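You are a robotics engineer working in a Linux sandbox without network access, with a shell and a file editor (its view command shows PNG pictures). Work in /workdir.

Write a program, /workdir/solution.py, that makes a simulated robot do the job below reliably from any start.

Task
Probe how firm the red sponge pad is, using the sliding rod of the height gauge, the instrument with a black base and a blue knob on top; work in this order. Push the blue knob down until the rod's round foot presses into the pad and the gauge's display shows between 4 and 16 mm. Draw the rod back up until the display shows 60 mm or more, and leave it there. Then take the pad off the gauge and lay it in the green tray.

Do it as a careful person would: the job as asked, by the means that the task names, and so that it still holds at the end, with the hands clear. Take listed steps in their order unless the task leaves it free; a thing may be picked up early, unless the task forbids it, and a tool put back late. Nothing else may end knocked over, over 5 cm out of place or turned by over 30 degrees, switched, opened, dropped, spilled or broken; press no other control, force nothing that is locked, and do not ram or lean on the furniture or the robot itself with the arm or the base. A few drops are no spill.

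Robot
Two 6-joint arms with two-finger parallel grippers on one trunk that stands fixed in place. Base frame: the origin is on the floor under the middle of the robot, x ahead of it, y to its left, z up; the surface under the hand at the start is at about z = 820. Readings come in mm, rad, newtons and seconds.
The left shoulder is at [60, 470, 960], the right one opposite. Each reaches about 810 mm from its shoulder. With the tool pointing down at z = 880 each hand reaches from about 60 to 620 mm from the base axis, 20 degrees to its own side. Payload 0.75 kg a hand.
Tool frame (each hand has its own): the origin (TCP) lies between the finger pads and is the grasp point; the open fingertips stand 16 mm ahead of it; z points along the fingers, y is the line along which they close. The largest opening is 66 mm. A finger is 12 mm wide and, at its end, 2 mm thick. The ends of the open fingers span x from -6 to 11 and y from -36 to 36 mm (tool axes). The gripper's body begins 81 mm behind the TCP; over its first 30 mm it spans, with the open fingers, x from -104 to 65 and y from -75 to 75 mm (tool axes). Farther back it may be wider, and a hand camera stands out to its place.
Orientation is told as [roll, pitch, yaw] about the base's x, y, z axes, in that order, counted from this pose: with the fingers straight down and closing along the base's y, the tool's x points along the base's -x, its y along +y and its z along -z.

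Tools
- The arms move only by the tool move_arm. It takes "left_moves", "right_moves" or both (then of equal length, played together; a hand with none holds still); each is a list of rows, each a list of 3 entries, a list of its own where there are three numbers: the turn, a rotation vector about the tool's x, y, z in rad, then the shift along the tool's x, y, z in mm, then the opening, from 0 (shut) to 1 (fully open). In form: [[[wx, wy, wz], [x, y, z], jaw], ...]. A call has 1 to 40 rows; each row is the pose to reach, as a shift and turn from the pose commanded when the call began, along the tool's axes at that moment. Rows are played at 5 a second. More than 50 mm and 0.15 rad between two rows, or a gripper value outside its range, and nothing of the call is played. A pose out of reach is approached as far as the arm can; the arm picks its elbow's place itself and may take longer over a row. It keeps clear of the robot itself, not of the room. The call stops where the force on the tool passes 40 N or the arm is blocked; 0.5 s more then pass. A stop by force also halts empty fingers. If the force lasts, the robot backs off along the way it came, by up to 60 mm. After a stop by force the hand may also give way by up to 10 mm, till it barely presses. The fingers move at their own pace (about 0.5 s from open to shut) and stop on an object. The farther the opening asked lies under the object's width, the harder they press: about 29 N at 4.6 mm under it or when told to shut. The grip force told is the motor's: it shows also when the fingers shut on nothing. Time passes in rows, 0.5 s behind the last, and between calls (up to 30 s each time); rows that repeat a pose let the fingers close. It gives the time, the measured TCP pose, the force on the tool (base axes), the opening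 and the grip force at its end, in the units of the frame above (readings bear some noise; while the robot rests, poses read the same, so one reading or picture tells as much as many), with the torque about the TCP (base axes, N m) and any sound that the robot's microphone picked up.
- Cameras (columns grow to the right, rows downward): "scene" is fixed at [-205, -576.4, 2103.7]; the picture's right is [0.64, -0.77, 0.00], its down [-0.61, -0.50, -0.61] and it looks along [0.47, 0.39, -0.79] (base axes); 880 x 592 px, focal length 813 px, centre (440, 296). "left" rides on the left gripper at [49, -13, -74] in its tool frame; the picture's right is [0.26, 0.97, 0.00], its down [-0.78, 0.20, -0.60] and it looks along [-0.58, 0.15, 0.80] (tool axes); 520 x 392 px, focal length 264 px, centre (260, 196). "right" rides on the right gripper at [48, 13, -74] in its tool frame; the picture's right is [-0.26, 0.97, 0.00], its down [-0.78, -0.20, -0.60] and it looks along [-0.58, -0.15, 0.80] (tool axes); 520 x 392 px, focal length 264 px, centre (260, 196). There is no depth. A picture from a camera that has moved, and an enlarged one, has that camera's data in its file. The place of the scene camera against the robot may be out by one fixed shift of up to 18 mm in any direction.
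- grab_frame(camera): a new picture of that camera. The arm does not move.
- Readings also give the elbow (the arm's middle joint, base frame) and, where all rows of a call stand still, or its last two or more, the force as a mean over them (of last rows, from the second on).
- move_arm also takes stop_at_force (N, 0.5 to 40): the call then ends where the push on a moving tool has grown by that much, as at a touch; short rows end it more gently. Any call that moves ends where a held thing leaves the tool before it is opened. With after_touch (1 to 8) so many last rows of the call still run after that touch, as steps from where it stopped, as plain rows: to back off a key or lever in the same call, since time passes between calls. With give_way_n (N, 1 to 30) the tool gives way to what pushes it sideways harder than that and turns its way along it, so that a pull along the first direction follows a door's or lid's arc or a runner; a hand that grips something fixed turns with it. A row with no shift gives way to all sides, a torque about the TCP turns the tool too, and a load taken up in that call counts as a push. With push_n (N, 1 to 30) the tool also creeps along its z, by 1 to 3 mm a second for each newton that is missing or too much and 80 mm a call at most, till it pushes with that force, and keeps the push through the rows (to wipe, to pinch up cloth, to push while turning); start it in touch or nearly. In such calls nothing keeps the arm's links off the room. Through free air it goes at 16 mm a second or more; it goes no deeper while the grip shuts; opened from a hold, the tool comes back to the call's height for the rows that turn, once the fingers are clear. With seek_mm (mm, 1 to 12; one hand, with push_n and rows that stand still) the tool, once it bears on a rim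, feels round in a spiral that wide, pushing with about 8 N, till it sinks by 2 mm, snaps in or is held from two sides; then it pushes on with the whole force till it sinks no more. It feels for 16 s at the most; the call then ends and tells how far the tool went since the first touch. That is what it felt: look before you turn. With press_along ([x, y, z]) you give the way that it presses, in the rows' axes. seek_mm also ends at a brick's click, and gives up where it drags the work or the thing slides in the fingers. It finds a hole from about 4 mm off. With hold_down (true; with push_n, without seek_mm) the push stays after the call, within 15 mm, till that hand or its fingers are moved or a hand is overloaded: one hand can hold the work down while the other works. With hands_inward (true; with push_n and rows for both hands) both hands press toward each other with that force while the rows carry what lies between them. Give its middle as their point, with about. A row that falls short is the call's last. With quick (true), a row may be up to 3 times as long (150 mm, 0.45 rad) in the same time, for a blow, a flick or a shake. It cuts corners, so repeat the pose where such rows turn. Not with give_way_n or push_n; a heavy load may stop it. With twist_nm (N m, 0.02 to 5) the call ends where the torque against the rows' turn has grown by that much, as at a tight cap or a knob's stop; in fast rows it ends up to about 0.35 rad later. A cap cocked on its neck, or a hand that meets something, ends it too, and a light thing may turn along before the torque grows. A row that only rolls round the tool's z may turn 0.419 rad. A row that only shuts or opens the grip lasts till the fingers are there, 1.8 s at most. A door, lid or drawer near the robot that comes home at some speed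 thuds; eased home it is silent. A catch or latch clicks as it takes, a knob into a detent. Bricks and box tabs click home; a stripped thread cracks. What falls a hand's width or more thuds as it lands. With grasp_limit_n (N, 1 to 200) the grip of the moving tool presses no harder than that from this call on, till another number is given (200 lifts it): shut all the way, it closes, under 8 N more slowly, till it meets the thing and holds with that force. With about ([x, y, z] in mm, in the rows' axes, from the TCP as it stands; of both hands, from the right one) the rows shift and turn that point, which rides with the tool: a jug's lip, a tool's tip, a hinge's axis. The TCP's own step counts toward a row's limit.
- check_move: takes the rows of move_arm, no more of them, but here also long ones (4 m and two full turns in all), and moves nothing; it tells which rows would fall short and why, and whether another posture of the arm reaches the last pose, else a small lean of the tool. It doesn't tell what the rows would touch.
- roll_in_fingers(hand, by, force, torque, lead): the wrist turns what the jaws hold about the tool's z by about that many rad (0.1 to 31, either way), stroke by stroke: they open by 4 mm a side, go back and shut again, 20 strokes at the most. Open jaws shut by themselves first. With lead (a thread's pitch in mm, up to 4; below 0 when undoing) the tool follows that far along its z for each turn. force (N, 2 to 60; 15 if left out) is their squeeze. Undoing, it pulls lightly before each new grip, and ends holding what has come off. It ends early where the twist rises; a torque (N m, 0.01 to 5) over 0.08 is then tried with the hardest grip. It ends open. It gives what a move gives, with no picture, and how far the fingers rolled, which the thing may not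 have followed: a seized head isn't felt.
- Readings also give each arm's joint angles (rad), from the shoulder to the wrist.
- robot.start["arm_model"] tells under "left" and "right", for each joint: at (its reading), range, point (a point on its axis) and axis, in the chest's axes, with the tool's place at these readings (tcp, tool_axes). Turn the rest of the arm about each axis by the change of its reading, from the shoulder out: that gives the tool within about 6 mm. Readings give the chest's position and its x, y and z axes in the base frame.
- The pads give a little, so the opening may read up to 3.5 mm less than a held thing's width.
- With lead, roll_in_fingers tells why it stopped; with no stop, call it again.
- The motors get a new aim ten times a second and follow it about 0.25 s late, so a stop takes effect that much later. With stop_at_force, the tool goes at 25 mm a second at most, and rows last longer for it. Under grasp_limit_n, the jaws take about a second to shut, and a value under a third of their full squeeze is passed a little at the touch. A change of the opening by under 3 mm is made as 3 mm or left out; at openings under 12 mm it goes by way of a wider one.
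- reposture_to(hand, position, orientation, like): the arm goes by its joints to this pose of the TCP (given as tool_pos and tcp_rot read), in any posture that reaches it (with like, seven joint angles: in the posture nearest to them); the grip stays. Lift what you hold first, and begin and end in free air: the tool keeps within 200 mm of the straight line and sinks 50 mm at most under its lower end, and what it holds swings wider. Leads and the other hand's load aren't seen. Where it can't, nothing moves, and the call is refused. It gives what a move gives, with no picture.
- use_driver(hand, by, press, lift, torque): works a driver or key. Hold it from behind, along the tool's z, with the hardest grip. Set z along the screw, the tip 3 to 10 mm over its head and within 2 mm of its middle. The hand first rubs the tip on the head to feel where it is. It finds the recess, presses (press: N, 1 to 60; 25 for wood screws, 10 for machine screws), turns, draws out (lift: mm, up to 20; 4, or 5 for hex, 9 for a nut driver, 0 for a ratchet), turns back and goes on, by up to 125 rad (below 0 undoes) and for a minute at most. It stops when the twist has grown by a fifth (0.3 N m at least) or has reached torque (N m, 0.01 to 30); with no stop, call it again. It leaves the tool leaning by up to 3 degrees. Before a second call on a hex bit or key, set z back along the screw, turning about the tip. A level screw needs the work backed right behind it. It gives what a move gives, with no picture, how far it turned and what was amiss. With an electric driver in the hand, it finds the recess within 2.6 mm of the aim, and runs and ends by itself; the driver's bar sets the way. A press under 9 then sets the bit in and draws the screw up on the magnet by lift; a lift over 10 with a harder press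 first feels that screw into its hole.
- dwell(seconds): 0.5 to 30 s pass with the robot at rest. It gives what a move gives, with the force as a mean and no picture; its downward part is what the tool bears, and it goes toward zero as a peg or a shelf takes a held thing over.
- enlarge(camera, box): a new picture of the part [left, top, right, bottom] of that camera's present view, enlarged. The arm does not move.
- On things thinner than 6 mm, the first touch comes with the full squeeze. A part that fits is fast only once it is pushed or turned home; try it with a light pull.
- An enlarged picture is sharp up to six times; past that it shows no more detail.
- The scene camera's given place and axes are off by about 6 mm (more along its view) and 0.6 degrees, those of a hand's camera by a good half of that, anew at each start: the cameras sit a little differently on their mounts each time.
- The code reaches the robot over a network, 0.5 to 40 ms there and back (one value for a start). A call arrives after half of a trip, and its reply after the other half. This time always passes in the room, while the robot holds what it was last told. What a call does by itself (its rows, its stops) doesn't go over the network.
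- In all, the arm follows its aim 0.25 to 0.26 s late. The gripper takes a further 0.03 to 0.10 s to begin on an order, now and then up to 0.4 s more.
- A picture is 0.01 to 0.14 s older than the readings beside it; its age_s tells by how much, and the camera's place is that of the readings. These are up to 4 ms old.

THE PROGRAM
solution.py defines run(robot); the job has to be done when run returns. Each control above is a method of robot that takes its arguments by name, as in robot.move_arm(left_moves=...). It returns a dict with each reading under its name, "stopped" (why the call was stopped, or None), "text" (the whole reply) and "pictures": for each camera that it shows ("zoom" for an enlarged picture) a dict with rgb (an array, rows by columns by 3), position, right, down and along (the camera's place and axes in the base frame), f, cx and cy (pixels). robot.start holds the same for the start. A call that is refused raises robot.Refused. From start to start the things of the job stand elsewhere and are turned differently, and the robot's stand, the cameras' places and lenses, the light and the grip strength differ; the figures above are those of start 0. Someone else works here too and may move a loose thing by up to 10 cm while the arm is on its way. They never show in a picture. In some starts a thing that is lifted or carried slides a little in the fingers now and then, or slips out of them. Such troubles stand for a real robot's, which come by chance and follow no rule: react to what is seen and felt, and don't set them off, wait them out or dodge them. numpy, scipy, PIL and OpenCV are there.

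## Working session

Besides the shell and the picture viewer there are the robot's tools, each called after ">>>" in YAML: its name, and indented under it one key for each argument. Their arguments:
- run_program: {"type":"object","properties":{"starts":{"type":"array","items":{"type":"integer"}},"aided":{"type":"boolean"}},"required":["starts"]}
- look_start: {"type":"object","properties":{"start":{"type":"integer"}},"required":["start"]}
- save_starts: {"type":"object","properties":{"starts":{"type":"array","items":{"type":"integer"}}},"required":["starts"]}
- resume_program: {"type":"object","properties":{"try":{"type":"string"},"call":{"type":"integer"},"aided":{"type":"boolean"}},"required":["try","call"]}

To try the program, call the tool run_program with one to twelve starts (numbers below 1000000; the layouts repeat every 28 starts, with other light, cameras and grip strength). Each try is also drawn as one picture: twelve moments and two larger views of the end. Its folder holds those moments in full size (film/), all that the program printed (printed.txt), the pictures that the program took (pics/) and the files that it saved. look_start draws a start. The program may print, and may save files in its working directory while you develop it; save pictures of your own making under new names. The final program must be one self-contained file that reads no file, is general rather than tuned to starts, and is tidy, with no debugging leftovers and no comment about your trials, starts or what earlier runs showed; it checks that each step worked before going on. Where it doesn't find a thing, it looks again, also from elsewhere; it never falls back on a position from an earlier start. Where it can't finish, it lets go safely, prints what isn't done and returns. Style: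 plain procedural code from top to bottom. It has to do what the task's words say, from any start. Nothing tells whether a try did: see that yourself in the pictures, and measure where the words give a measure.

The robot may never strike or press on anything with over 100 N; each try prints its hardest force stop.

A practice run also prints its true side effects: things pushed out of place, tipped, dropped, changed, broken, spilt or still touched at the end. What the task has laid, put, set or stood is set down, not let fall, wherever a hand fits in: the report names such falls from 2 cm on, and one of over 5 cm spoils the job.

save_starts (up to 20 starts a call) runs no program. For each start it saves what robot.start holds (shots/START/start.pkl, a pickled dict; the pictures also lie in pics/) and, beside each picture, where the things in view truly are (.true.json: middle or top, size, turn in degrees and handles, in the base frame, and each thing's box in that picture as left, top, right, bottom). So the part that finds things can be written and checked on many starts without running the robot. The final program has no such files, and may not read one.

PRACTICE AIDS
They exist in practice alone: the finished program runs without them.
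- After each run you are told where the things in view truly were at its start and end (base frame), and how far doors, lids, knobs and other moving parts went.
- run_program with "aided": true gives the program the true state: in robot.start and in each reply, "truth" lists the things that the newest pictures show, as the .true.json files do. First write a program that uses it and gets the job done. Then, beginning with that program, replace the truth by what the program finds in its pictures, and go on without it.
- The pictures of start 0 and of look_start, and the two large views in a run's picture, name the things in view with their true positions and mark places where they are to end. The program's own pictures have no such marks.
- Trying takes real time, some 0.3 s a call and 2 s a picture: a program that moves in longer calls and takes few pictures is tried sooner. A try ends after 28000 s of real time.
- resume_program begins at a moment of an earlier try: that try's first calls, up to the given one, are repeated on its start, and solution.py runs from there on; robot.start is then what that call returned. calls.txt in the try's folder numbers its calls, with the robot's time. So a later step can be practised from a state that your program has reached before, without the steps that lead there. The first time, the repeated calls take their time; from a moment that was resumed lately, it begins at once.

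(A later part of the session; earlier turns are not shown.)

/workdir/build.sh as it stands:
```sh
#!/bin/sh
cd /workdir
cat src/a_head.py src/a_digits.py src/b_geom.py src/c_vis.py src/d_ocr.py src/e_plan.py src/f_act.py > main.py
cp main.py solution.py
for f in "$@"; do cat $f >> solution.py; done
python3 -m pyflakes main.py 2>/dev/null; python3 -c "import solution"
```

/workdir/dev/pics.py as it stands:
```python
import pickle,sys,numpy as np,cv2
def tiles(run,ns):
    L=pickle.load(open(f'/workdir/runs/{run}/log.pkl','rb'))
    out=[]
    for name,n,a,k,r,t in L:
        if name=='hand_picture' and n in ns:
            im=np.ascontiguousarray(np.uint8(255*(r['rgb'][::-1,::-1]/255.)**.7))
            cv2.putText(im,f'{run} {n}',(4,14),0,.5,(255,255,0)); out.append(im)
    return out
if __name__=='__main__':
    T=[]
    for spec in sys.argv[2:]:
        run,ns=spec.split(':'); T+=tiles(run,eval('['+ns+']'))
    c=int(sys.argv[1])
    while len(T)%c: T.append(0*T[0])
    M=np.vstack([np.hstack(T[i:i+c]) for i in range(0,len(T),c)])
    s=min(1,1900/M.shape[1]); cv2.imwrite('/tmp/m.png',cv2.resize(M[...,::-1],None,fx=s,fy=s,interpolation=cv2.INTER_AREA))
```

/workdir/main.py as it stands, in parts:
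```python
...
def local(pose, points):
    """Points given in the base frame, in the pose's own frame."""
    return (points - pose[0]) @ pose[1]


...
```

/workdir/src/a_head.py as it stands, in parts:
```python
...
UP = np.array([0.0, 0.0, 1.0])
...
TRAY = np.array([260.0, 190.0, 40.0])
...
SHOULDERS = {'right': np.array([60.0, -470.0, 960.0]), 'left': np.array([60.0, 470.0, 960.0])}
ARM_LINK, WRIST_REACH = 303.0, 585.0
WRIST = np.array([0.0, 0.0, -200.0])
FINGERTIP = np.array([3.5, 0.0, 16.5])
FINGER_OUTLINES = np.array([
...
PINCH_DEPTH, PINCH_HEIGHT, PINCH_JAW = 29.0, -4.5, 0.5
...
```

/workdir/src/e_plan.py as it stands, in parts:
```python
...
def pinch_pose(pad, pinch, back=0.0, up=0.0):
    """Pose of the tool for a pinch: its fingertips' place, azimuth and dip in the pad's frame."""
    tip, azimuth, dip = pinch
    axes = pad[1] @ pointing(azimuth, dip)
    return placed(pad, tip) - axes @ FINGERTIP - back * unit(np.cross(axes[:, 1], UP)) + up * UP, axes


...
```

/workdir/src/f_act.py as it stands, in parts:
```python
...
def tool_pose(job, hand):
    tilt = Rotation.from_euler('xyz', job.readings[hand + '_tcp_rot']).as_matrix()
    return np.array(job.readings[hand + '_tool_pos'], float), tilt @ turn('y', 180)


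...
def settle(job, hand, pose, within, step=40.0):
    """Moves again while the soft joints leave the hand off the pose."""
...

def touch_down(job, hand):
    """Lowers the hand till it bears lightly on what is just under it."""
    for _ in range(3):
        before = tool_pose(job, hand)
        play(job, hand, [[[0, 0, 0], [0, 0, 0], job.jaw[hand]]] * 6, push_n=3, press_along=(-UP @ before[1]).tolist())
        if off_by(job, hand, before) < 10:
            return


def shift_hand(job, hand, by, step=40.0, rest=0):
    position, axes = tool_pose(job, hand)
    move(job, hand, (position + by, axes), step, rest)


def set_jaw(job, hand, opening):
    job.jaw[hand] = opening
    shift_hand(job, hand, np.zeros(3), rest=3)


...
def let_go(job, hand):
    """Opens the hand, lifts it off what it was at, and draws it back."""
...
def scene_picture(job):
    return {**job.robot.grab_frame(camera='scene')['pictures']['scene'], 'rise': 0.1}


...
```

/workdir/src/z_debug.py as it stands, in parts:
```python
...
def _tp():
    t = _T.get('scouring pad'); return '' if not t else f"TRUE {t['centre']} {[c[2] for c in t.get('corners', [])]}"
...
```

```bash
cd /workdir && for s in 26 3; do tac runs/016_start$s/trace.txt | sed '/spot/q' | tac | cut -c1-215 | head -24; done
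```

```text
   spot [318.6  -3.5 831. ] yaw 144 dip 55 room [30.7] gap 11 strain 7.2
 [56] t=54.3 r to [338.1 -41.4 930.1] err [-2.9 -3.2  7.2] [ 0.  -1.2 -0.1] F [-9.9, -8.4, 0.6] w 32.2 2.3 j [  73.   45. -109.]  
 [57] t=55.0 r to [338.1 -41.4 930.1] err [-0.7  0.8 -0.6] [-0.3 -0.   0.2] F [-9.0, -8.1, 2.2] w 32.2 1.6 j [  73.   46. -108.]  
 [58]   hold right offset [2.2 1.2 2.2] TRUE [320.0, 2.0, 910.0] [916.0, 904.0, 908.0, 910.0]
 [59]   find green (array([348.2,   0.9, 840. ]), np.float64(8.9)) 0.62
 [60] t=56.3 r to [337.4 -36.6 872.3] err [-0.9 -0.1  1.7] [0.7 0.9 0.2] F [-9.1, -10.9, 2.9] w 31.9 2.0 j [ 44.  42. -82.]  
 [61]   hold right offset [2.2 1.2 2.2] TRUE [320.0, 1.0, 848.0] [854.0, 837.0, 847.0, 856.0]
 [62] t=57.1 r to [337.4 -36.6 854.3] err [1.5 0.5 1.2] [-0.6 -0.3  0.1] F [-4.9, -8.0, 4.5] w 31.7 1.5 j [ 43.  39. -82.]  
 [63]   hold right offset [2.2 1.2 2.2] TRUE [322.0, 4.0, 837.0] [841.0, 839.0, 839.0, 835.0]
   touch None
 [65] t=60.6 r to [340.8 -32.5 843.5] err [0. 0. 0.] [0. 0. 0.] F [0.2, -0.9, 8.6] w 32.2 2.5 j [ 46.  37. -85.]  
 [66] t=62.5 r to [340.8 -32.5 843.5] err [ 0.1 -0.5 -0.2] [-0.2  0.  -0.1] F [-3.1, -3.0, -0.5] w 66.0 0.0 j [ 46.  38. -85.]  
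 [67] t=63.5 r to [340.9 -33.  871.3] err [ -4.1  -5.5 -27.1] [-2.   1.6 -0.4] F [0.3, -0.4, -8.8] w 66.0 0.1 j [ 43.  40. -81.]  
 [68] t=64.5 r to [340.9 -33.  871.3] err [-1.   0.9 -0.3] [-0.   0.2  0.3] F [2.9, 2.5, -7.8] w 66.0 0.0 j [ 42.  41. -81.]  
 [69] t=65.6 r to [347.4 -88.8 953. ] err [0.7 2.8 5.9] [ 0.9 -0.8  0.1] F [10.6, 11.0, -3.2] w 66.0 0.0 j [ 38.  52. -78.]  
 [70] t=68.8 r to [ 300.7 -470.4 1158.4] err [-6.6 -3.5  5.3] [ 1.4 -1.1  0.5] F [-8.6, 2.0, -9.8] w 66.0 0.0 j [  1. 109.  -2.]  
 [71]   gauge (array([ 529.8, -207.2,  820. ]), np.float64(0.2))
 [71]   find green (array([340.4,  -1.7, 840. ]), np.float64(8.2)) 0.96
 [71]   find red (array([311.1,   7.4, 848. ]), np.float64(144.5)) 0.81
 [71]   find red (array([315.4,   7.1, 831. ]), np.float64(144.2)) 1.0
The pad lies in the tray.
 [72] t=72.5 l to [ 334.8  -58.  1073.6] err [ 0.3  4.9 -8. ] [1.5 0.5 0.6] F [-6.1, 17.4, -4.2] w 66.0 0.0 j [-38.  46.  51.]  
 [73]   display 65.6
Rod drawn up: the display shows 65.6 mm.
   spot [416.6 184.7 831. ] yaw 80 dip 65 room [33.4] gap 20 strain 1.5
 [97] t=100.2 l to [408.5 241.1 927.6] err [ 0.8 -4.1  9.9] [-1.9 -0.4  0.4] F [12.3, -6.2, -4.1] w 33.6 1.3 j [ 51.  26. -71.]  
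 [98] t=100.9 l to [408.5 241.1 927.6] err [-1.9 -0.3  5.6] [-1.  -0.3 -0.3] F [7.7, -3.4, 0.7] w 33.6 1.8 j [ 50.  26. -72.]  
 [99]   hold left offset [ 4.3 19.1 -2.8] TRUE [421.0, 205.0, 914.0] [920.0, 920.0, 911.0, 902.0]
 [100]   find green (array([439.3, 206.5, 840. ]), np.float64(44.2)) 0.57
 [101] t=102.2 l to [410.9 237.7 868.1] err [1.1 3.7 4.3] [-0.  -0.8  0.7] F [-11.1, 6.7, -0.4] w 33.6 1.4 j [ 22.  28. -44.]  
 [102]   hold left offset [ 4.3 19.1 -2.8] TRUE [424.0, 203.0, 850.0] [856.0, 862.0, 848.0, 837.0]
 [103] t=103.0 l to [410.9 237.7 850.1] err [ 0.3 -0.2 -0.3] [ 0.6  0.4 -0.4] F [-5.8, 3.8, 4.8] w 33.6 2.0 j [ 24.  27. -47.]  
 [104]   hold left offset [ 4.3 19.1 -2.8] TRUE [424.0, 197.0, 835.0] [835.0, 834.0, 829.0, 838.0]
   touch None
 [105] t=104.8 l to [414.1 235.5 841.6] err [0. 0. 0.] [0. 0. 0.] F [0.8, 0.8, 8.0] w 33.6 1.9 j [ 26.  25. -49.]  
 [106] t=106.3 l to [414.1 235.5 841.6] err [ 0.7 -0.5  0.3] [-0.4 -0.1  0.3] F [-0.3, 0.6, 6.2] w 65.3 0.0 j [ 27.  25. -50.]  
 [107] t=107.2 l to [414.8 235.  869.9] err [ -6.4   3.5 -17.9] [ 1.4  2.2 -0.3] F [0.1, -0.8, -9.9] w 65.5 0.1 j [ 23.  29. -45.]  
 [108] t=108.3 l to [414.8 235.  869.9] err [-0.3  0.1  0.3] [0.2 0.1 0.3] F [5.2, -2.4, -6.8] w 65.5 0.0 j [ 22.  30. -44.]  
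 [109] t=109.4 l to [390.2 270.1 960.7] err [-1.  -0.4  0.6] [-0.4 -0.5 -0.4] F [2.2, -1.9, -7.1] w 65.5 0.1 j [ 18.  45. -41.]  
 [110] t=111.5 l to [ 300.7  469.9 1158.1] err [-4.5  2.7  4.4] [-1.  -1.7 -0.4] F [-7.6, -1.0, -9.8] w 65.5 0.1 j [  1. 108.  -2.]  
 [111]   gauge (array([ 592.5, -213.9,  820. ]), np.float64(-0.8))
 [111]   find green (array([430.4, 205.2, 840. ]), np.float64(44.7)) 0.99
 [111]   find red (array([428. , 187.3, 848. ]), np.float64(77.1)) 1.0
 [111]   find red (array([433.7, 191. , 831. ]), np.float64(77.3)) 1.0
The pad lies in the tray.
 [112] t=115.3 l to [ 411.6  -60.6 1071.7] err [ 6.8  4.  -4.2] [1.2 0.9 1.1] F [-9.2, 16.0, -4.0] w 65.5 0.1 j [-27.  45.  36.]  
 [113]   display 66.6
Rod drawn up: the display shows 66.6 mm.
```

View /workdir/runs/016_start26/film.png

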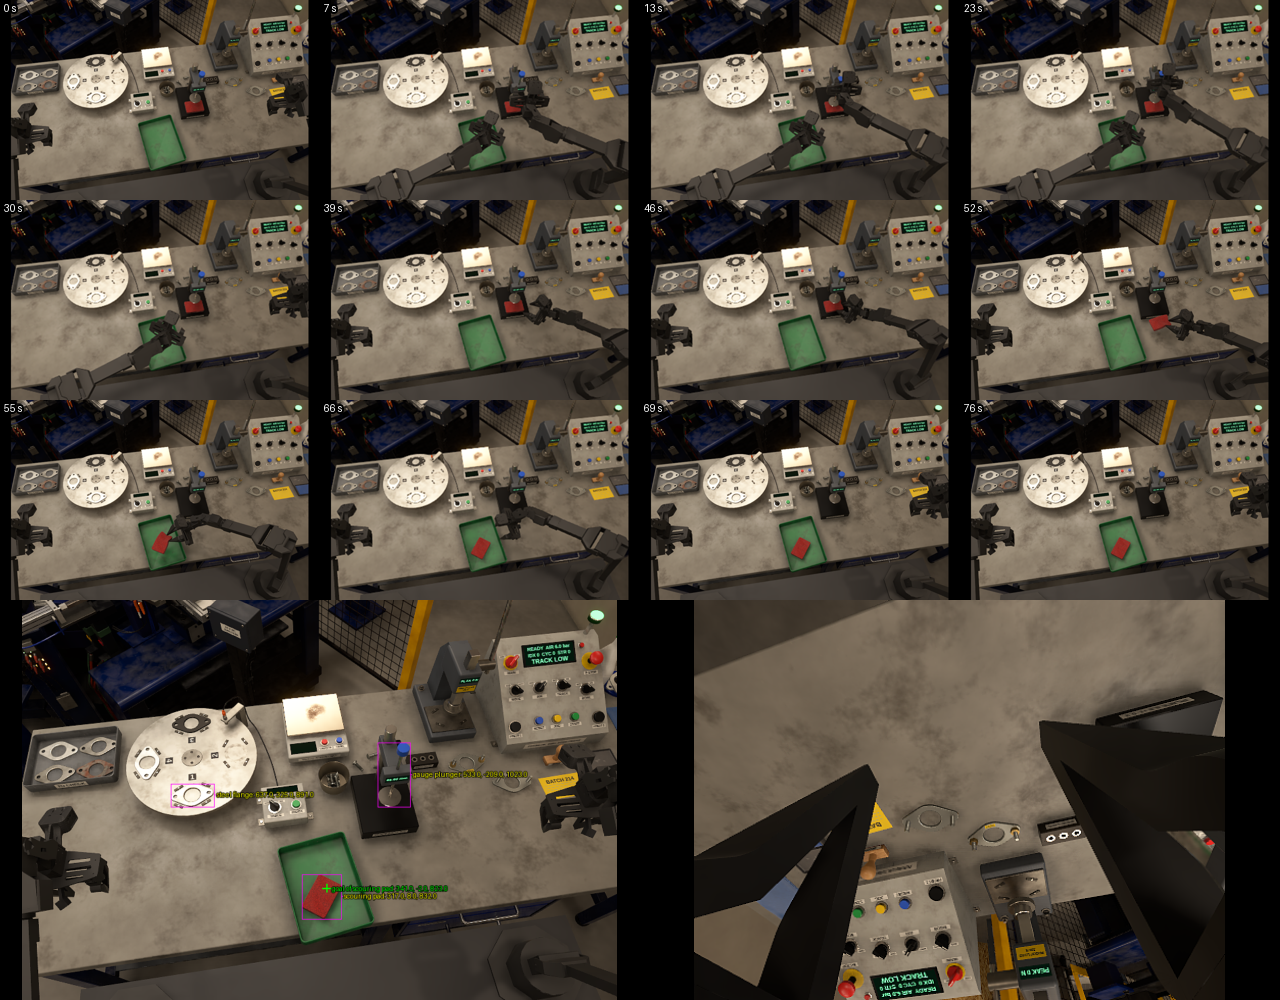

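```bash
cd /workdir && python3 - <<'E'
p='/workdir/src/f_act.py'; s=open(p).read()
s=s.replace('''    touch_down(job, hand)
    job.holder, job.laid = None, True
    let_go(job, hand)
''','''    touch_down(job, hand)
    job.holder, job.laid = None, True
    shift_hand(job, hand, SLACK * UP)
    let_go(job, hand)
''')
open(p,'w').write(s)
p='/workdir/src/a_head.py'; s=open(p).read()
s=s.replace("ARM_LINK, WRIST_REACH = 303.0, 585.0\n","ARM_LINK, WRIST_REACH = 303.0, 585.0\nSLACK = 13.0  # a rise this small only takes the load off the fingertips\n")
open(p,'w').write(s)
E
cat > dev/x4.py <<'E'
def probe_pad(job): pass
def raise_rod(job): pass
_bring = bring_pad
_S = {}
def bring_pad(job, pad, pinch, within):
    if 'rng' not in _S:
        _S['rng'] = np.random.default_rng(int(job.robot.start['pictures']['scene']['rgb'].sum()) + SEED)
        _S['kind'] = _S['rng'].choice(KINDS); _S['n'] = 0
    hand, rng = job.holder, _S['rng']
    if _S['kind']:
        a = tool_pose(job, hand); b = pinch_pose((pad[0] + job.offset[hand], pad[1]), pinch)
        start = _S.get('last', pad[0]); want = rng.uniform(-5, 30) if _S['kind'] == 'base' else rng.uniform(-30, 30)
        if _S['kind'] == 'tray': want = -45
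        for f in np.linspace(0.02, 1, 50):
            c = start + f * (pad[0] - start)
            if _S['kind'] == 'base': hit = local(job.gauge, c)[0] < -68 - want
            else: hit = (np.abs(local(job.tray, c))[:2] - TRAY[:2] / 2).max() < want
            if hit:
                spin = Rotation.from_matrix(a[1].T @ b[1]).as_rotvec()
                settle(job, hand, (a[0] + f * (b[0] - a[0]), a[1] @ Rotation.from_rotvec(f * spin).as_matrix()), 8)
                job.holder = None; set_jaw(job, hand, 1.0); set_jaw(job, hand, PINCH_JAW); job.holder = hand
                scene_picture(job)
                print('DROP', _S['kind'], round(want), _tp()); _S['kind'] = None
                break
    _S['last'] = pad[0]
    _bring(job, pad, pinch, within)
SEED, KINDS = 0, ['base'] * 4 + ['rim'] * 4 + ['tray']
E
cat dev/x4.py src/z_debug.py > /tmp/x.py; ./build.sh /tmp/x.py
```

```text
(no output)
```

>>> run_program:
  starts: [0,2,5,8,11,13,17,20,25,27]
  aided: true

```text
start 0: the program ran to its end; ended at 65 s after 66 calls; force stops 0; side effects: none; picture: runs/017_start0/film.png
truly, at the start (base frame, mm): gauge plunger middle [533.0, -260.0, 1026.0], slid to 1.3 (shut 0.0, open 70.0); scouring pad middle [513.0, -260.0, 868.0]; green tray top [386.0, -3.0, 823.0], turned 85.0 degrees; height gauge middle [560.0, -260.0, 960.0], turned -90.0 degrees
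truly, at the end (base frame, mm): gauge plunger middle [533.0, -260.0, 1026.0], slid to 1.5 (shut 0.0, open 70.0); scouring pad middle [380.0, 46.0, 832.0]; green tray top [370.0, -4.0, 823.0], turned 85.0 degrees; height gauge middle [560.0, -260.0, 960.0], turned -90.0 degrees
truly, parts that move: gauge plunger slides from 0 (shut) to 70 (open) mm: 1.3 at the start, 1.3 to 1.5 on the way, 1.5 at the end; round table index button slides from 0 (shut) to 4 (open) mm: -0 at the start, -0 to -0 on the way, -0 at the end; round table power switch turns from 0 (shut) to 90 (open) degrees: 0 at the start, 0 to 0 on the way, 0 at the end; scale power button slides from 0 (shut) to 4 (open) mm: -0 at the start, -0 to -0 on the way, -0 at the end; upper bench drawer slides from 0 (shut) to 360 (open) mm: 0 at the start, 0 to 0 on the way, 0 at the end
DROP rim 15 TRUE [403.0, -196.0, 828.0] [829.0, 827.0, 827.0, 827.0]
Trying to lay the pad in the tray: the pad is not in the fingers.
The pad lies in the tray.
Done.

start 2: the program ran to its end; ended at 105 s after 103 calls; force stops 0; side effects: none; picture: runs/017_start2/film.png
truly, at the start (base frame, mm): gauge plunger middle [533.0, -210.0, 1026.0], slid to 1.3 (shut 0.0, open 70.0); scouring pad middle [513.0, -210.0, 868.0]; green tray top [329.0, 198.0, 823.0], turned -88.0 degrees; green tray middle [329.0, 198.0, 840.0], turned -88.0 degrees
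truly, at the end (base frame, mm): gauge plunger middle [533.0, -210.0, 1026.0], slid to 1.5 (shut 0.0, open 70.0); scouring pad middle [453.0, -216.0, 854.0]; green tray top [329.0, 198.0, 823.0], turned -88.0 degrees; green tray middle [329.0, 198.0, 840.0], turned -88.0 degrees
truly, parts that move: gauge plunger slides from 0 (shut) to 70 (open) mm: 1.3 at the start, 1.3 to 1.5 on the way, 1.5 at the end; round table index button slides from 0 (shut) to 4 (open) mm: -0 at the start, -0 to -0 on the way, -0 at the end; upper bench drawer slides from 0 (shut) to 360 (open) mm: 0 at the start, 0 to 0 on the way, 0 at the end; round table power switch turns from 0 (shut) to 90 (open) degrees: 0 at the start, 0 to 0 on the way, 0 at the end
DROP base 22 TRUE [437.0, -230.0, 847.0] [863.0, 862.0, 832.0, 832.0]
Trying to lay the pad in the tray: the pad is not in the fingers.
Trying to lay the pad in the tray: the pad is not in the fingers.
Trying to lay the pad in the tray: the pad is not in the fingers.
Trying to lay the pad in the tray: the pad is not where it was seen.
Trying to lay the pad in the tray: the pad is not where it was seen.
Not done: lay the pad in the tray; see that the rod is still up.

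start 5: the program ran to its end; ended at 155 s after 132 calls; force stops 0; side effects: none; picture: runs/017_start5/film.png
truly, at the start (base frame, mm): gauge plunger middle [533.0, -210.0, 1026.0], slid to 1.3 (shut 0.0, open 70.0); scouring pad middle [513.0, -210.0, 868.0]; green tray top [373.0, 121.0, 823.0], turned -23.0 degrees
truly, at the end (base frame, mm): gauge plunger middle [533.0, -210.0, 1026.0], slid to 1.5 (shut 0.0, open 70.0); scouring pad middle [409.0, 50.0, 850.0]; green tray top [373.0, 121.0, 823.0], turned -23.0 degrees
truly, parts that move: gauge plunger slides from 0 (shut) to 70 (open) mm: 1.3 at the start, 1.3 to 1.5 on the way, 1.5 at the end; round table index button slides from 0 (shut) to 4 (open) mm: -0 at the start, -0 to -0 on the way, -0 at the end; round table power switch turns from 0 (shut) to 90 (open) degrees: 0 at the start, 0 to 0 on the way, 0 at the end; small round table turns from 0 (shut) to 360 (open) degrees: -0 at the start, -0 to -0 on the way, -0 at the end
DROP tray -45 TRUE [354.0, 82.0, 848.0] [852.0, 837.0, 844.0, 863.0]
Trying to lay the pad in the tray: the pad is not in the fingers.
Trying to lay the pad in the tray: the pad is not in the fingers.
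Trying to lay the pad in the tray: the pad is not in the fingers.
Trying to lay the pad in the tray: the pad is not in the fingers.
Trying to lay the pad in the tray: the pad is not in the fingers.
Not done: lay the pad in the tray; see that the rod is still up.

start 8: the program ran to its end; ended at 140 s after 107 calls; force stops 0; side effects: none; picture: runs/017_start8/film.png
truly, at the start (base frame, mm): gauge plunger middle [583.0, -210.0, 1026.0], slid to 1.3 (shut 0.0, open 70.0); scouring pad middle [563.0, -210.0, 868.0]; green tray top [399.0, 48.0, 823.0], turned 139.0 degrees
truly, at the end (base frame, mm): gauge plunger middle [583.0, -210.0, 1026.0], slid to 1.5 (shut 0.0, open 70.0); scouring pad middle [486.0, -202.0, 854.0]; green tray top [399.0, 48.0, 823.0], turned 139.0 degrees
truly, parts that move: gauge plunger slides from 0 (shut) to 70 (open) mm: 1.3 at the start, 1.3 to 1.5 on the way, 1.5 at the end; round table index button slides from 0 (shut) to 4 (open) mm: -0 at the start, -0 to -0 on the way, -0 at the end; upper bench drawer slides from 0 (shut) to 360 (open) mm: 0 at the start, 0 to 0 on the way, 0 at the end; round table power switch turns from 0 (shut) to 90 (open) degrees: 0 at the start, 0 to 0 on the way, 0 at the end
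DROP base 20 TRUE [490.0, -223.0, 848.0] [864.0, 864.0, 831.0, 831.0]
Trying to lay the pad in the tray: the pad is not in the fingers.
Trying to lay the pad in the tray: the pad shows differently from each side.
Trying to lay the pad in the tray: the pad is not in the fingers.
Trying to lay the pad in the tray: the pad shows differently from each side.
Trying to lay the pad in the tray: the pad has moved.
Not done: lay the pad in the tray; see that the rod is still up.

start 11: the program ran to its end; ended at 66 s after 66 calls; force stops 0; side effects: none; picture: runs/017_start11/film.png
truly, at the start (base frame, mm): gauge plunger middle [533.0, -210.0, 1026.0], slid to 1.3 (shut 0.0, open 70.0); scouring pad middle [513.0, -210.0, 868.0]; green tray top [379.0, 108.0, 823.0], turned 77.0 degrees
truly, at the end (base frame, mm): gauge plunger middle [533.0, -210.0, 1026.0], slid to 1.5 (shut 0.0, open 70.0); scouring pad middle [386.0, 45.0, 832.0]; green tray top [389.0, 117.0, 823.0], turned 77.0 degrees
truly, parts that move: gauge plunger slides from 0 (shut) to 70 (open) mm: 1.3 at the start, 1.3 to 1.5 on the way, 1.5 at the end; round table index button slides from 0 (shut) to 4 (open) mm: -0 at the start, -0 to -0 on the way, -0 at the end; round table power switch turns from 0 (shut) to 90 (open) degrees: 0 at the start, 0 to 0 on the way, 0 at the end; scale power button slides from 0 (shut) to 4 (open) mm: -0 at the start, -0 to -0 on the way, -0 at the end
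DROP rim -28 TRUE [363.0, -37.0, 874.0] [885.0, 862.0, 864.0, 887.0]
Trying to lay the pad in the tray: the pad is not in the fingers.
The pad lies in the tray.
Done.

start 13: the program ran to its end; ended at 132 s after 128 calls; force stops 0; side effects: scouring pad was let fall 5 cm into its place; picture: runs/017_start13/film.png
truly, at the start (base frame, mm): gauge plunger middle [533.0, -210.0, 1026.0], slid to 1.3 (shut 0.0, open 70.0); scouring pad middle [513.0, -210.0, 868.0]; green tray top [332.0, 153.0, 823.0], turned -7.0 degrees
truly, at the end (base frame, mm): gauge plunger middle [533.0, -210.0, 1026.0], slid to 1.5 (shut 0.0, open 70.0); scouring pad middle [350.0, 139.0, 832.0]; green tray top [332.0, 152.0, 823.0], turned -7.0 degrees
truly, parts that move: gauge plunger slides from 0 (shut) to 70 (open) mm: 1.3 at the start, 1.3 to 1.5 on the way, 1.5 at the end; round table index button slides from 0 (shut) to 4 (open) mm: -0 at the start, -0 to -0 on the way, -0 at the end; round table power switch turns from 0 (shut) to 90 (open) degrees: 0 at the start, 0 to 0 on the way, 0 at the end
DROP tray -45 TRUE [315.0, 111.0, 849.0] [853.0, 837.0, 845.0, 864.0]
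Trying to lay the pad in the tray: the pad is not in the fingers.
Trying to lay the pad in the tray: the pad is not in the fingers.
Trying to lay the pad in the tray: the pad is not in the fingers.
The pad lies in the tray.
Done.

start 17: the program ran to its end; ended at 105 s after 79 calls; force stops 0; side effects: scouring pad was let fall 4 cm into its place; picture: runs/017_start17/film.png
truly, at the start (base frame, mm): gauge plunger middle [583.0, -260.0, 1026.0], slid to 1.3 (shut 0.0, open 70.0); scouring pad middle [563.0, -260.0, 868.0]; green tray top [430.0, 78.0, 823.0], turned -132.0 degrees
truly, at the end (base frame, mm): gauge plunger middle [583.0, -260.0, 1026.0], slid to 1.5 (shut 0.0, open 70.0); scouring pad middle [413.0, -33.0, 860.0]; green tray top [430.0, 78.0, 823.0], turned -132.0 degrees
truly, parts that move: gauge plunger slides from 0 (shut) to 70 (open) mm: 1.3 at the start, 1.3 to 1.5 on the way, 1.5 at the end; round table index button slides from 0 (shut) to 4 (open) mm: -0 at the start, -0 to -0 on the way, -0 at the end; round table power switch turns from 0 (shut) to 90 (open) degrees: 0 at the start, 0 to 0 on the way, 0 at the end; small round table turns from 0 (shut) to 360 (open) degrees: -0 at the start, -0 to -0 on the way, -0 at the end
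DROP rim -15 TRUE [413.0, -33.0, 860.0] [885.0, 836.0, 836.0, 884.0]
Trying to lay the pad in the tray: the pad is not in the fingers.
Trying to lay the pad in the tray: there is no room for the fingers at the pad.
Trying to lay the pad in the tray: there is no room for the fingers at the pad.
Trying to lay the pad in the tray: there is no room for the fingers at the pad.
Trying to lay the pad in the tray: the pad shows differently from each side.
Not done: lay the pad in the tray; see that the rod is still up.

start 20: the program ran to its end; ended at 127 s after 107 calls; force stops 0; side effects: none; picture: runs/017_start20/film.png
truly, at the start (base frame, mm): gauge plunger middle [533.0, -210.0, 1026.0], slid to 1.3 (shut 0.0, open 70.0); scouring pad middle [513.0, -210.0, 868.0]; green tray top [313.0, 63.0, 823.0], turned 80.0 degrees
truly, at the end (base frame, mm): gauge plunger middle [533.0, -210.0, 1026.0], slid to 1.6 (shut 0.0, open 70.0); scouring pad middle [450.0, -185.0, 854.0]; green tray top [313.0, 63.0, 823.0], turned 80.0 degrees
truly, parts that move: gauge plunger slides from 0 (shut) to 70 (open) mm: 1.3 at the start, 1.3 to 1.6 on the way, 1.6 at the end; round table index button slides from 0 (shut) to 4 (open) mm: -0 at the start, -0 to -0 on the way, -0 at the end; upper bench drawer slides from 0 (shut) to 360 (open) mm: 0 at the start, 0 to 0 on the way, 0 at the end; round table power switch turns from 0 (shut) to 90 (open) degrees: 0 at the start, 0 to 0 on the way, 0 at the end
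DROP base 26 TRUE [439.0, -209.0, 848.0] [864.0, 863.0, 832.0, 832.0]
Trying to lay the pad in the tray: the pad is not in the fingers.
Trying to lay the pad in the tray: the pad is not in the fingers.
Trying to lay the pad in the tray: the pad is not in the fingers.
Trying to lay the pad in the tray: the pad is not where it was seen.
Trying to lay the pad in the tray: the pad is not where it was seen.
Not done: lay the pad in the tray; see that the rod is still up.

start 25: the program ran to its end; ended at 71 s after 71 calls; force stops 0; side effects: none; picture: runs/017_start25/film.png
truly, at the start (base frame, mm): gauge plunger middle [533.0, -260.0, 1026.0], slid to 1.3 (shut 0.0, open 70.0); scouring pad middle [513.0, -260.0, 868.0]; green tray top [390.0, 129.0, 823.0], turned 63.0 degrees; height gauge middle [560.0, -260.0, 960.0], turned -90.0 degrees
truly, at the end (base frame, mm): gauge plunger middle [533.0, -260.0, 1026.0], slid to 1.4 (shut 0.0, open 70.0); scouring pad middle [376.0, 110.0, 832.0]; green tray top [396.0, 114.0, 823.0], turned 64.0 degrees; height gauge middle [560.0, -260.0, 960.0], turned -90.0 degrees
truly, parts that move: gauge plunger slides from 0 (shut) to 70 (open) mm: 1.3 at the start, 1.3 to 1.4 on the way, 1.4 at the end; round table index button slides from 0 (shut) to 4 (open) mm: -0 at the start, -0 to -0 on the way, -0 at the end; upper bench drawer slides from 0 (shut) to 360 (open) mm: 0 at the start, 0 to 0 on the way, 0 at the end; round table power switch turns from 0 (shut) to 90 (open) degrees: 0 at the start, 0 to 0 on the way, 0 at the end
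DROP base 5 TRUE [388.0, -255.0, 828.0] [827.0, 827.0, 829.0, 827.0]
Trying to lay the pad in the tray: the pad is not in the fingers.
The pad lies in the tray.
Done.

start 27: the program ran to its end; ended at 138 s after 130 calls; force stops 0; side effects: none; picture: runs/017_start27/film.png
truly, at the start (base frame, mm): gauge plunger middle [583.0, -210.0, 1026.0], slid to 1.3 (shut 0.0, open 70.0); scouring pad middle [563.0, -210.0, 868.0]; green tray top [398.0, 62.0, 823.0], turned 113.0 degrees
truly, at the end (base frame, mm): gauge plunger middle [583.0, -210.0, 1026.0], slid to 1.5 (shut 0.0, open 70.0); scouring pad middle [425.0, -80.0, 860.0]; green tray top [398.0, 62.0, 823.0], turned 113.0 degrees
truly, parts that move: gauge plunger slides from 0 (shut) to 70 (open) mm: 1.3 at the start, 1.3 to 1.5 on the way, 1.5 at the end; round table index button slides from 0 (shut) to 4 (open) mm: -0 at the start, -0 to -0 on the way, -0 at the end; round table power switch turns from 0 (shut) to 90 (open) degrees: 0 at the start, 0 to 0 on the way, 0 at the end
DROP rim 21 TRUE [428.0, -93.0, 853.0] [833.0, 875.0, 873.0, 832.0]
Trying to lay the pad in the tray: the pad is not in the fingers.
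Trying to lay the pad in the tray: the pad is not in the fingers.
Trying to lay the pad in the tray: the pad is not in the fingers.
Trying to lay the pad in the tray: the pad is not in the fingers.
Trying to lay the pad in the tray: the pad is not in the fingers.
Not done: lay the pad in the tray; see that the rod is still up.
```

```bash
cd /workdir && for s in 2 27; do sed -n '/DROP/,$p' runs/017_start$s/trace.txt | grep -v "find green\|gauge (\|t=.*300\.[0-9] *-\?4[67]\|848\. *\]" | cut -c1-190 | sed -n 5,36p; done
```

```text
Trying to lay the pad in the tray: the pad is not in the fingers.
 [24] t=23.0 r to [ 372.1 -254.2  919.1] err [-1.8 -0.3 -0.5] [-0.1  0.4  0. ] F [-2.4, 1.0, -0.8] w 65.7 0.1 j [ 109.   29. -132.]  
 [25] t=23.9 r to [ 370.3 -254.5  946.6] err [-4.4 -0.2 -2.8] [0.1 0.2 0.2] F [3.0, -1.9, -8.5] w 65.7 0.0 j [  97.   28. -119.]  
 [26] t=25.0 r to [ 318.7 -321.8 1000.9] err [2.6 4.4 5.7] [ 0.3 -1.2  0.3] F [11.5, 2.6, 0.6] w 65.7 0.0 j [ 67.  43. -93.]  
 [28]   find red (array([ 445.6, -226.5,  828. ]), np.float64(91.3)) 0.92
   pinch (np.float64(7.221307557022385), 'right', (array([-29. ,  13. ,  -4.5]), np.float64(-45.0), 40))
 [29] t=30.3 r to [ 347.8 -345.5  947.1] err [ 1.5 -2.4  4.3] [-0.7 -0.2  0.3] F [-0.7, -1.0, 5.5] w 65.7 0.0 j [ 70.  33. -98.]  
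 [30] t=31.2 r to [ 370.5 -321.6  897.1] err [-0.7 -1.7  0.5] [ 0.1 -0.3 -0.4] F [1.1, -1.8, 4.4] w 65.7 0.0 j [ 104.   27. -131.]  
 [31]   pad [ 434.  -233.4  834.1] [ 1.2  6.5 15.8] [-37.6   2.   92.6] 0.94  TRUE [437.0, -230.0, 847.0] [863.0, 862.0, 832.0, 832.0]
   rests [ 438.6 -222.2  847.7] [-37.6   2.   92.6]
   pinch (np.float64(13.228692304137098), 'right', (array([-29. ,  13. ,  -4.5]), np.float64(-45.0), 80))
 [33] t=36.5 r to [ 346.7 -325.7  957.2] err [ 1.1 -4.3  5.8] [ 0.3  0.3 -1.4] F [-0.1, 0.1, 5.3] w 65.7 0.0 j [-48.  27.  26.]  
 [34] t=37.5 r to [ 371.4 -303.8  907.2] err [-3.  -3.8 -2.2] [-0.6  0.4  0. ] F [-7.4, -5.9, 1.3] w 65.7 0.0 j [-82.  20.  62.]  
 [35]   pad [ 428.1 -215.6  844.2] [-5.9 17.8 10.1] [-42.1  -0.5  94.1] 0.66  TRUE [437.0, -230.0, 847.0] [863.0, 862.0, 832.0, 832.0]
   rests [ 438.4 -222.1  848.1] [-42.1  -0.5  94.1]
   pinch (np.float64(12.456286608996365), 'right', (array([-29. ,  13. ,  -4.5]), np.float64(-45.0), 80))
 [36] t=39.4 r to [ 385.1 -268.8  886.7] err [-1.5  1.5 -2.9] [0.1 0.1 0.6] F [-5.8, -7.0, 4.3] w 65.7 0.0 j [-115.   24.   99.]  
 [37]   pad [ 420.8 -221.2  841.1] [-7.3 -5.6 -3.2] [-38.4   0.6  93.2] 0.7  TRUE [437.0, -230.0, 847.0] [863.0, 862.0, 832.0, 832.0]
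 [38] t=40.6 r to [ 388.4 -265.3  865.2] err [0.5 1.8 1.2] [-0.2 -0.4  0.2] F [-6.8, -7.5, 2.0] w 65.7 0.1 j [-109.   23.   93.]  
 [39]   pad [ 420.9 -221.5  842.5] [ 0.1 -0.3  1.4] [-38.1   0.5  93.1] 0.76  TRUE [437.0, -230.0, 847.0] [863.0, 862.0, 832.0, 832.0]
 [40] t=41.6 r to [ 396.  -259.   852.7] err [-1.   0.4  0.3] [ 0.1 -0.1  0.2] F [-8.5, -5.4, 5.3] w 65.7 0.2 j [-113.   23.   98.]  
 [41] t=42.5 r to [ 406.4 -249.7  849.7] err [0.2 0.2 0.4] [ 0.2  0.3 -0.2] F [-8.6, -6.6, 5.0] w 65.9 0.1 j [-111.   22.   96.]  
 [42] t=43.2 r to [ 406.4 -249.7  844.7] err [2.3 2.1 3.1] [ 0.1 -0.3  0.3] F [-7.4, -5.4, 11.2] w 65.5 0.0 j [-113.   23.   98.]  
 [43] t=45.1 r to [ 408.7 -247.6  847.8] err [-0.1  1.  -1.2] [ 0.2 -0.1  0.3] F [-1.0, -0.3, 5.6] w 48.4 1.5 j [-115.   23.   99.]  
 [44] t=47.4 r to [ 408.6 -246.6  846.6] err [ 0.3 -0.9 -0.6] [-0.3  0.2 -0.3] F [-4.3, -3.9, 5.7] w 31.5 1.0 j [-114.   23.   99.]  
 [45]   hold right offset [-10.3   6.5  -3.9] TRUE [441.0, -221.0, 848.0] [869.0, 868.0, 833.0, 831.0]
 [46] t=49.1 r to [ 397.3 -266.1  902.7] err [-1.4 -0.1 -2.9] [-0.3 -0.2  0.1] F [-10.7, -4.8, -0.7] w 34.2 0.0 j [  4.  50. -22.]  
 [47]   hold right offset [-17.5   0.6  -5.7] TRUE [442.0, -222.0, 849.0] [866.0, 866.0, 831.0, 831.0]
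 [48] t=50.2 r to [ 363.6 -227.1  926.7] err [  0.3  -1.6 -13.6] [-1.   1.9 -0.1] F [1.2, 0.7, -8.3] w 34.2 0.0 j [ 1. 54. -1.]  
 [49] t=51.0 r to [ 363.6 -227.1  926.7] err [ 0.5 -0.   1.2] [-0.3 -0.1 -0.2] F [5.8, 2.8, -5.7] w 34.2 0.1 j [-0. 55.  0.]  
 [50]   hold right offset [-17.5   0.6  -5.7] TRUE [442.0, -222.0, 849.0] [866.0, 866.0, 831.0, 831.0]
   spot none
Trying to lay the pad in the tray: the pad is not in the fingers.
 [28] t=28.7 r to [405.1  40.9 928.6] err [-0.4 -0.6 -1. ] [-0.5 -0.1  0.3] F [-4.2, -3.8, -1.2] w 65.9 0.1 j [ 50.  27. -65.]  
 [29] t=29.6 r to [404.7  40.3 955.6] err [ -1.6  -0.3 -24.8] [-1.1  1.6 -0. ] F [-0.8, -1.3, -8.3] w 65.9 0.0 j [ 46.  29. -60.]  
 [30] t=30.6 r to [404.7  40.3 955.6] err [ 0.5  0.7 -0.3] [-0.3  0.4 -0.2] F [-0.8, -2.4, -8.7] w 65.9 0.1 j [ 43.  30. -58.]  
 [31] t=31.7 r to [ 387.3  -33.1 1020. ] err [ 1.6  2.2 11.1] [ 1.2 -1.   0.4] F [12.0, 12.9, 0.0] w 65.9 0.0 j [ 43.  36. -60.]  
 [33]   find red (array([ 443.9, -107.8,  828. ]), np.float64(106.4)) 0.67
   pinch (np.float64(37.7100018176894), 'right', (array([-29. ,  13. ,  -4.5]), np.float64(-45.0), 55))
 [34] t=37.8 r to [ 382.2 -220.4  958.5] err [ 4.4 -5.5  2.8] [-0.5 -0.4 -0.2] F [3.7, -1.0, 6.9] w 65.9 0.1 j [ 31.  36. -54.]  
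 [35] t=38.7 r to [ 398.  -191.4  908.5] err [-3.8 -3.5 -5. ] [-0.4  1.1 -0.1] F [-10.3, -7.1, 1.7] w 65.9 0.1 j [ 38.  28. -59.]  
 [36]   pad [427.8 -92.  852.7] [-7.3  7.8 25.3] [ -1.4 -33.6 115.2] 0.83  TRUE [428.0, -93.0, 853.0] [833.0, 875.0, 873.0, 832.0]
   rests [ 435.  -103.5  854. ] [ -1.4 -33.6 115.2]
   pinch (np.float64(16.303994107009657), 'right', (array([-29. ,  13. ,  -4.5]), np.float64(-45.0), 65))
 [37] t=40.5 r to [ 417.9 -163.2  886.8] err [-1.1  4.5  0.9] [-0.3 -0.4  0.3] F [-13.9, -4.3, 3.0] w 65.9 0.0 j [ 73.  52. -94.]  
 [38]   pad [424.8 -87.1 849.8] [-2.9  4.8 -3. ] [ -1.5 -32.9 114.4] 0.83  TRUE [428.0, -93.0, 853.0] [833.0, 875.0, 873.0, 832.0]
 [39] t=41.6 r to [ 417.8 -144.8  864.3] err [ 0.4 -0.5  0. ] [0.7 0.2 0.1] F [-12.2, -7.3, 4.5] w 65.9 0.0 j [ 77.  50. -97.]  
 [40]   pad [425.2 -90.9 849.9] [ 0.3 -3.8  0.1] [ -1.2 -33.6 115.7] 0.81  TRUE [428.0, -93.0, 853.0] [833.0, 875.0, 873.0, 832.0]
 [41] t=42.6 r to [ 422. -139.  850.] err [2.7 0.2 0.1] [-0.5 -0.1 -0.6] F [-13.8, -6.6, 3.7] w 65.9 0.1 j [ 77.  50. -97.]  
 [42] t=43.5 r to [ 425.5 -125.5  847. ] err [-0.9 -1.1 -0.2] [-0.  -0.2  0.3] F [-14.8, -8.9, 6.2] w 65.9 0.1 j [ 77.  50. -97.]  
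 [43] t=44.4 r to [ 425.5 -125.5  842. ] err [1.7 0.3 4.7] [ 0.4 -0.3  0. ] F [-13.2, -8.6, 9.7] w 65.3 0.1 j [ 78.  50. -98.]  
 [44] t=46.6 r to [ 427.2 -125.2  846.7] err [-0.9  1.8 -2.9] [-0.1  0.3 -0. ] F [-4.1, -2.9, 4.3] w 48.1 1.0 j [ 78.  50. -98.]  
 [45] t=48.1 r to [ 426.3 -123.4  843.8] err [0.  0.1 0. ] [0. 0. 0.] F [-3.9, -2.7, 5.0] w 33.5 2.2 j [ 78.  50. -98.]  
 [46]   hold right offset [-7.3 11.5 -1.3] TRUE [432.0, -86.0, 854.0] [834.0, 888.0, 887.0, 833.0]
 [47] t=49.7 r to [ 424.5 -126.3  927.8] err [ -2.6  -3.1 -19.5] [-1.1  1.8  0. ] F [-2.4, -3.0, -8.9] w 32.7 0.0 j [ 18.  47. -43.]  
 [48] t=50.4 r to [ 424.5 -126.3  927.8] err [ 0.2  0.6 -1.3] [-0.4 -0.  -0.1] F [-1.4, -2.3, -9.0] w 32.7 0.1 j [ 17.  47. -41.]  
 [49]   hold right offset [-9.9 12.6 -4.1] TRUE [424.0, -87.0, 856.0] [832.0, 881.0, 881.0, 832.0]
   spot [405.5  67.7 831. ] yaw 112 dip 65 room [48.1] gap 21 strain 0.5
 [51] t=52.7 r to [393.   45.  927.8] err [-0.3 -0.9 20.9] [ 1.  -1.8  0.2] F [-13.4, -20.1, -4.2] w 32.7 0.1 j [  5.  56. -14.]  
 [52] t=53.5 r to [393.   45.  927.8] err [-1.   2.5  0.1] [-0.1 -0.2  0.1] F [-15.0, -21.5, -3.8] w 32.7 0.2 j [  6.  57. -14.]  
 [53]   hold None offset None TRUE [424.0, -87.0, 856.0] [832.0, 881.0, 881.0, 832.0]
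   !! check_hold the pad is not in the fingers
Trying to lay the pad in the tray: the pad is not in the fingers.
 [54] t=56.2 r to [392.   47.5 927.9] err [-0.2  1.  -0.7] [ 0.3  0.1 -0. ] F [3.6, 5.7, 2.0] w 65.6 0.1 j [  6.  56. -14.]  
```

```bash
cd /workdir && python3 dev/pics.py 4 017_start2:31,39,45,47 017_start27:36,40,46,49
```

```text
(no output)
```

View /tmp/m.png

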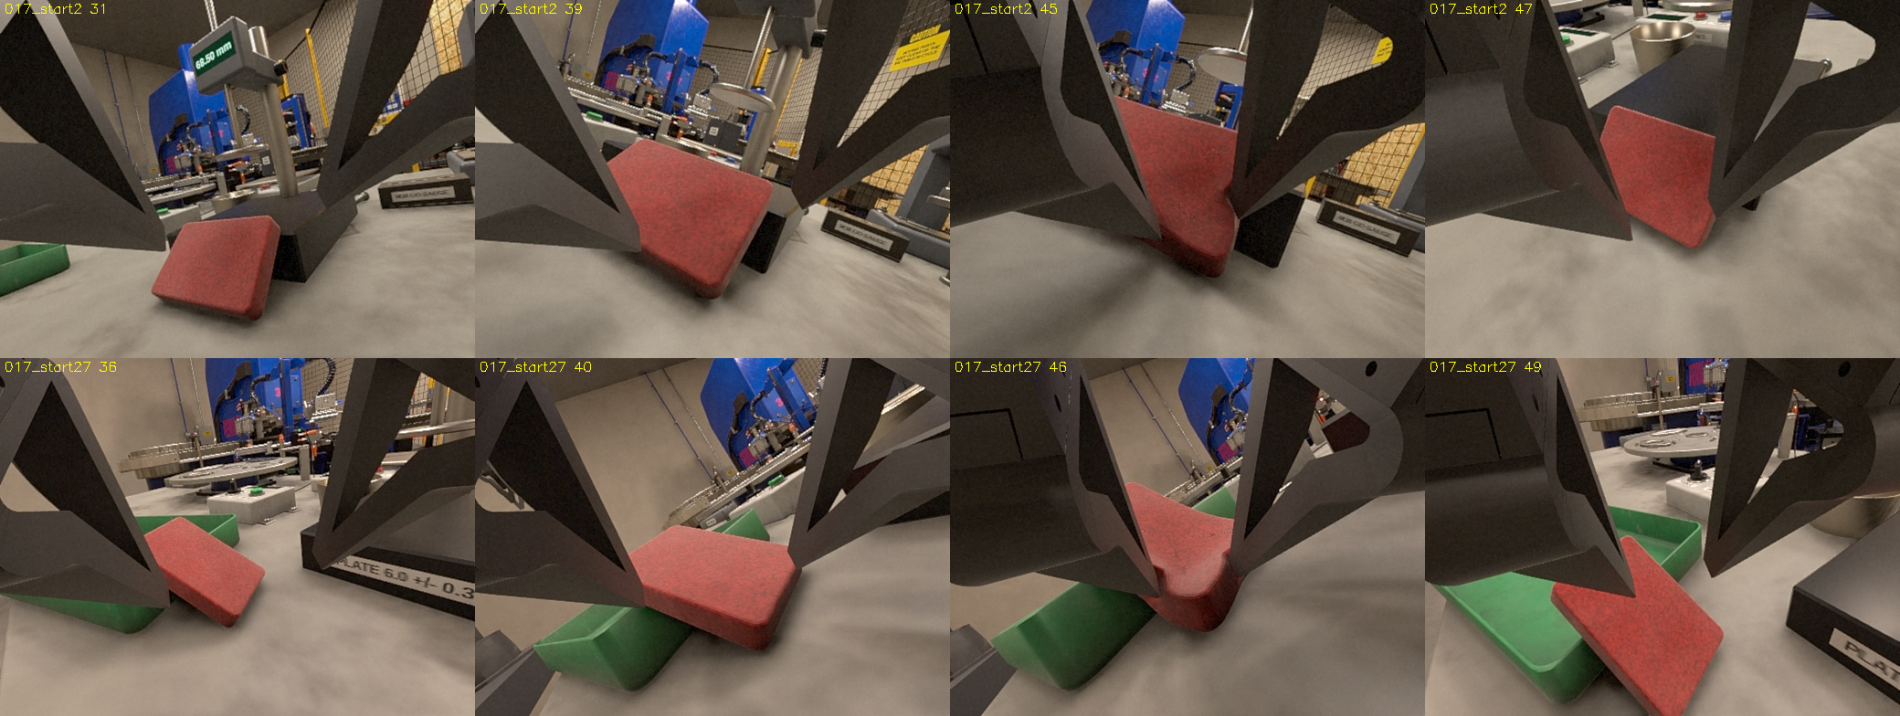

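```bash
cd /workdir && for s in 0 11; do tac runs/017_start$s/trace.txt | sed '/spot/q' | tac | cut -c1-175 | sed -n 1,14p | grep -v hold; done
```

```text
   spot [378.5  35.  831. ] yaw 41 dip 55 room [29.8] gap 22 strain 3.6
 [50] t=51.3 r to [380.9  -1.1 934.1] err [-1.3 -3.  12.7] [ 0.5 -1.5  0.2] F [-10.1, -12.8, -0.7] w 31.7 1.5 j [ 37.  40. -62.]  
 [51] t=52.0 r to [380.9  -1.1 934.1] err [1.  0.6 0.5] [-0.3 -0.6  0.1] F [-11.9, -12.4, -1.0] w 31.7 1.9 j [ 37.  40. -62.]  
 [53]   find green (array([377.2,  -0.8, 840. ]), np.float64(85.4)) 0.37
 [54] t=53.3 r to [381.    0.2 873.8] err [0.1 1.1 1. ] [0.1 0.3 0. ] F [-10.9, -14.0, 2.0] w 31.7 1.7 j [ 35.  38. -61.]  
 [56] t=54.1 r to [381.    0.2 855.8] err [2.8 3.8 4.3] [ 0.4 -0.2  0. ] F [3.1, 1.9, 6.0] w 31.7 1.4 j [ 37.  36. -63.]  
 [57] t=54.9 r to [381.    0.2 855.8] err [-0.1  0.1 -3.5] [ 0.1  0.1 -0.1] F [4.8, 5.3, 3.5] w 31.7 1.8 j [ 37.  35. -64.]  
   touch None
 [59] t=56.6 r to [381.7   1.  844.5] err [0. 0. 0.] [0. 0. 0.] F [2.6, 1.1, 7.9] w 32.0 2.1 j [ 39.  33. -66.]  
 [60] t=57.3 r to [381.7   1.  857.5] err [ -1.7  -2.4 -14.7] [-0.8  0.9 -0.4] F [0.7, 0.8, -1.8] w 31.7 1.6 j [ 38.  34. -64.]  
 [61] t=58.9 r to [380.   -1.4 842.8] err [ 0.2 -0.4  0.5] [-0.2 -0.1  0. ] F [2.4, 1.4, -2.0] w 65.8 0.1 j [ 37.  34. -64.]  
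   spot [391.1  47.2 831. ] yaw -12 dip 80 room [32.3] gap 19 strain 0.1
 [50] t=52.7 l to [347.   72.2 928. ] err [ -1.   -2.2 -13.9] [1.9 0.6 0.2] F [9.5, -15.8, -1.9] w 33.5 2.6 j [ 0. 56. -3.]  
 [51] t=53.5 l to [347.   72.2 928. ] err [-0.1  0.8  1.7] [ 0.2  0.3 -0.2] F [12.1, -16.9, -1.4] w 33.5 1.6 j [ 1. 56. -5.]  
 [53]   find green (array([398.5,  99. , 840. ]), np.float64(77.0)) 0.52
 [54] t=54.8 l to [347.8  71.  867. ] err [ 1.3  1.5 16.8] [-1.6 -0.9  0.3] F [-7.9, 11.7, 0.1] w 33.5 2.0 j [ 1. 53. -4.]  
 [55] t=55.6 l to [347.8  71.  867. ] err [-1.5  1.1 -0.7] [ 0.1  0.  -0.2] F [-7.8, 13.0, 1.9] w 33.5 1.8 j [ 1. 53. -4.]  
 [57] t=56.3 l to [347.8  71.  849. ] err [ 0.9 -2.5 -0. ] [-0.  -0.1 -0.2] F [-4.6, 7.8, 5.1] w 33.5 1.9 j [ 1. 50. -4.]  
   touch None
 [59] t=58.1 l to [351.1  65.1 841. ] err [0. 0. 0.] [0. 0. 0.] F [0.7, -0.2, 9.3] w 33.5 2.6 j [ 1. 49. -4.]  
 [60] t=59.0 l to [351.1  65.1 854. ] err [ -1.3   1.8 -13.2] [ 0.6  0.4 -0.1] F [-2.0, 2.8, -0.8] w 33.5 1.4 j [ 1. 50. -4.]  
 [61] t=60.5 l to [349.8  66.9 840.8] err [-1.2  0.4  0.4] [0.3 0.2 0.3] F [0.0, -2.7, 1.3] w 65.9 0.0 j [ 1. 50. -4.]  
```

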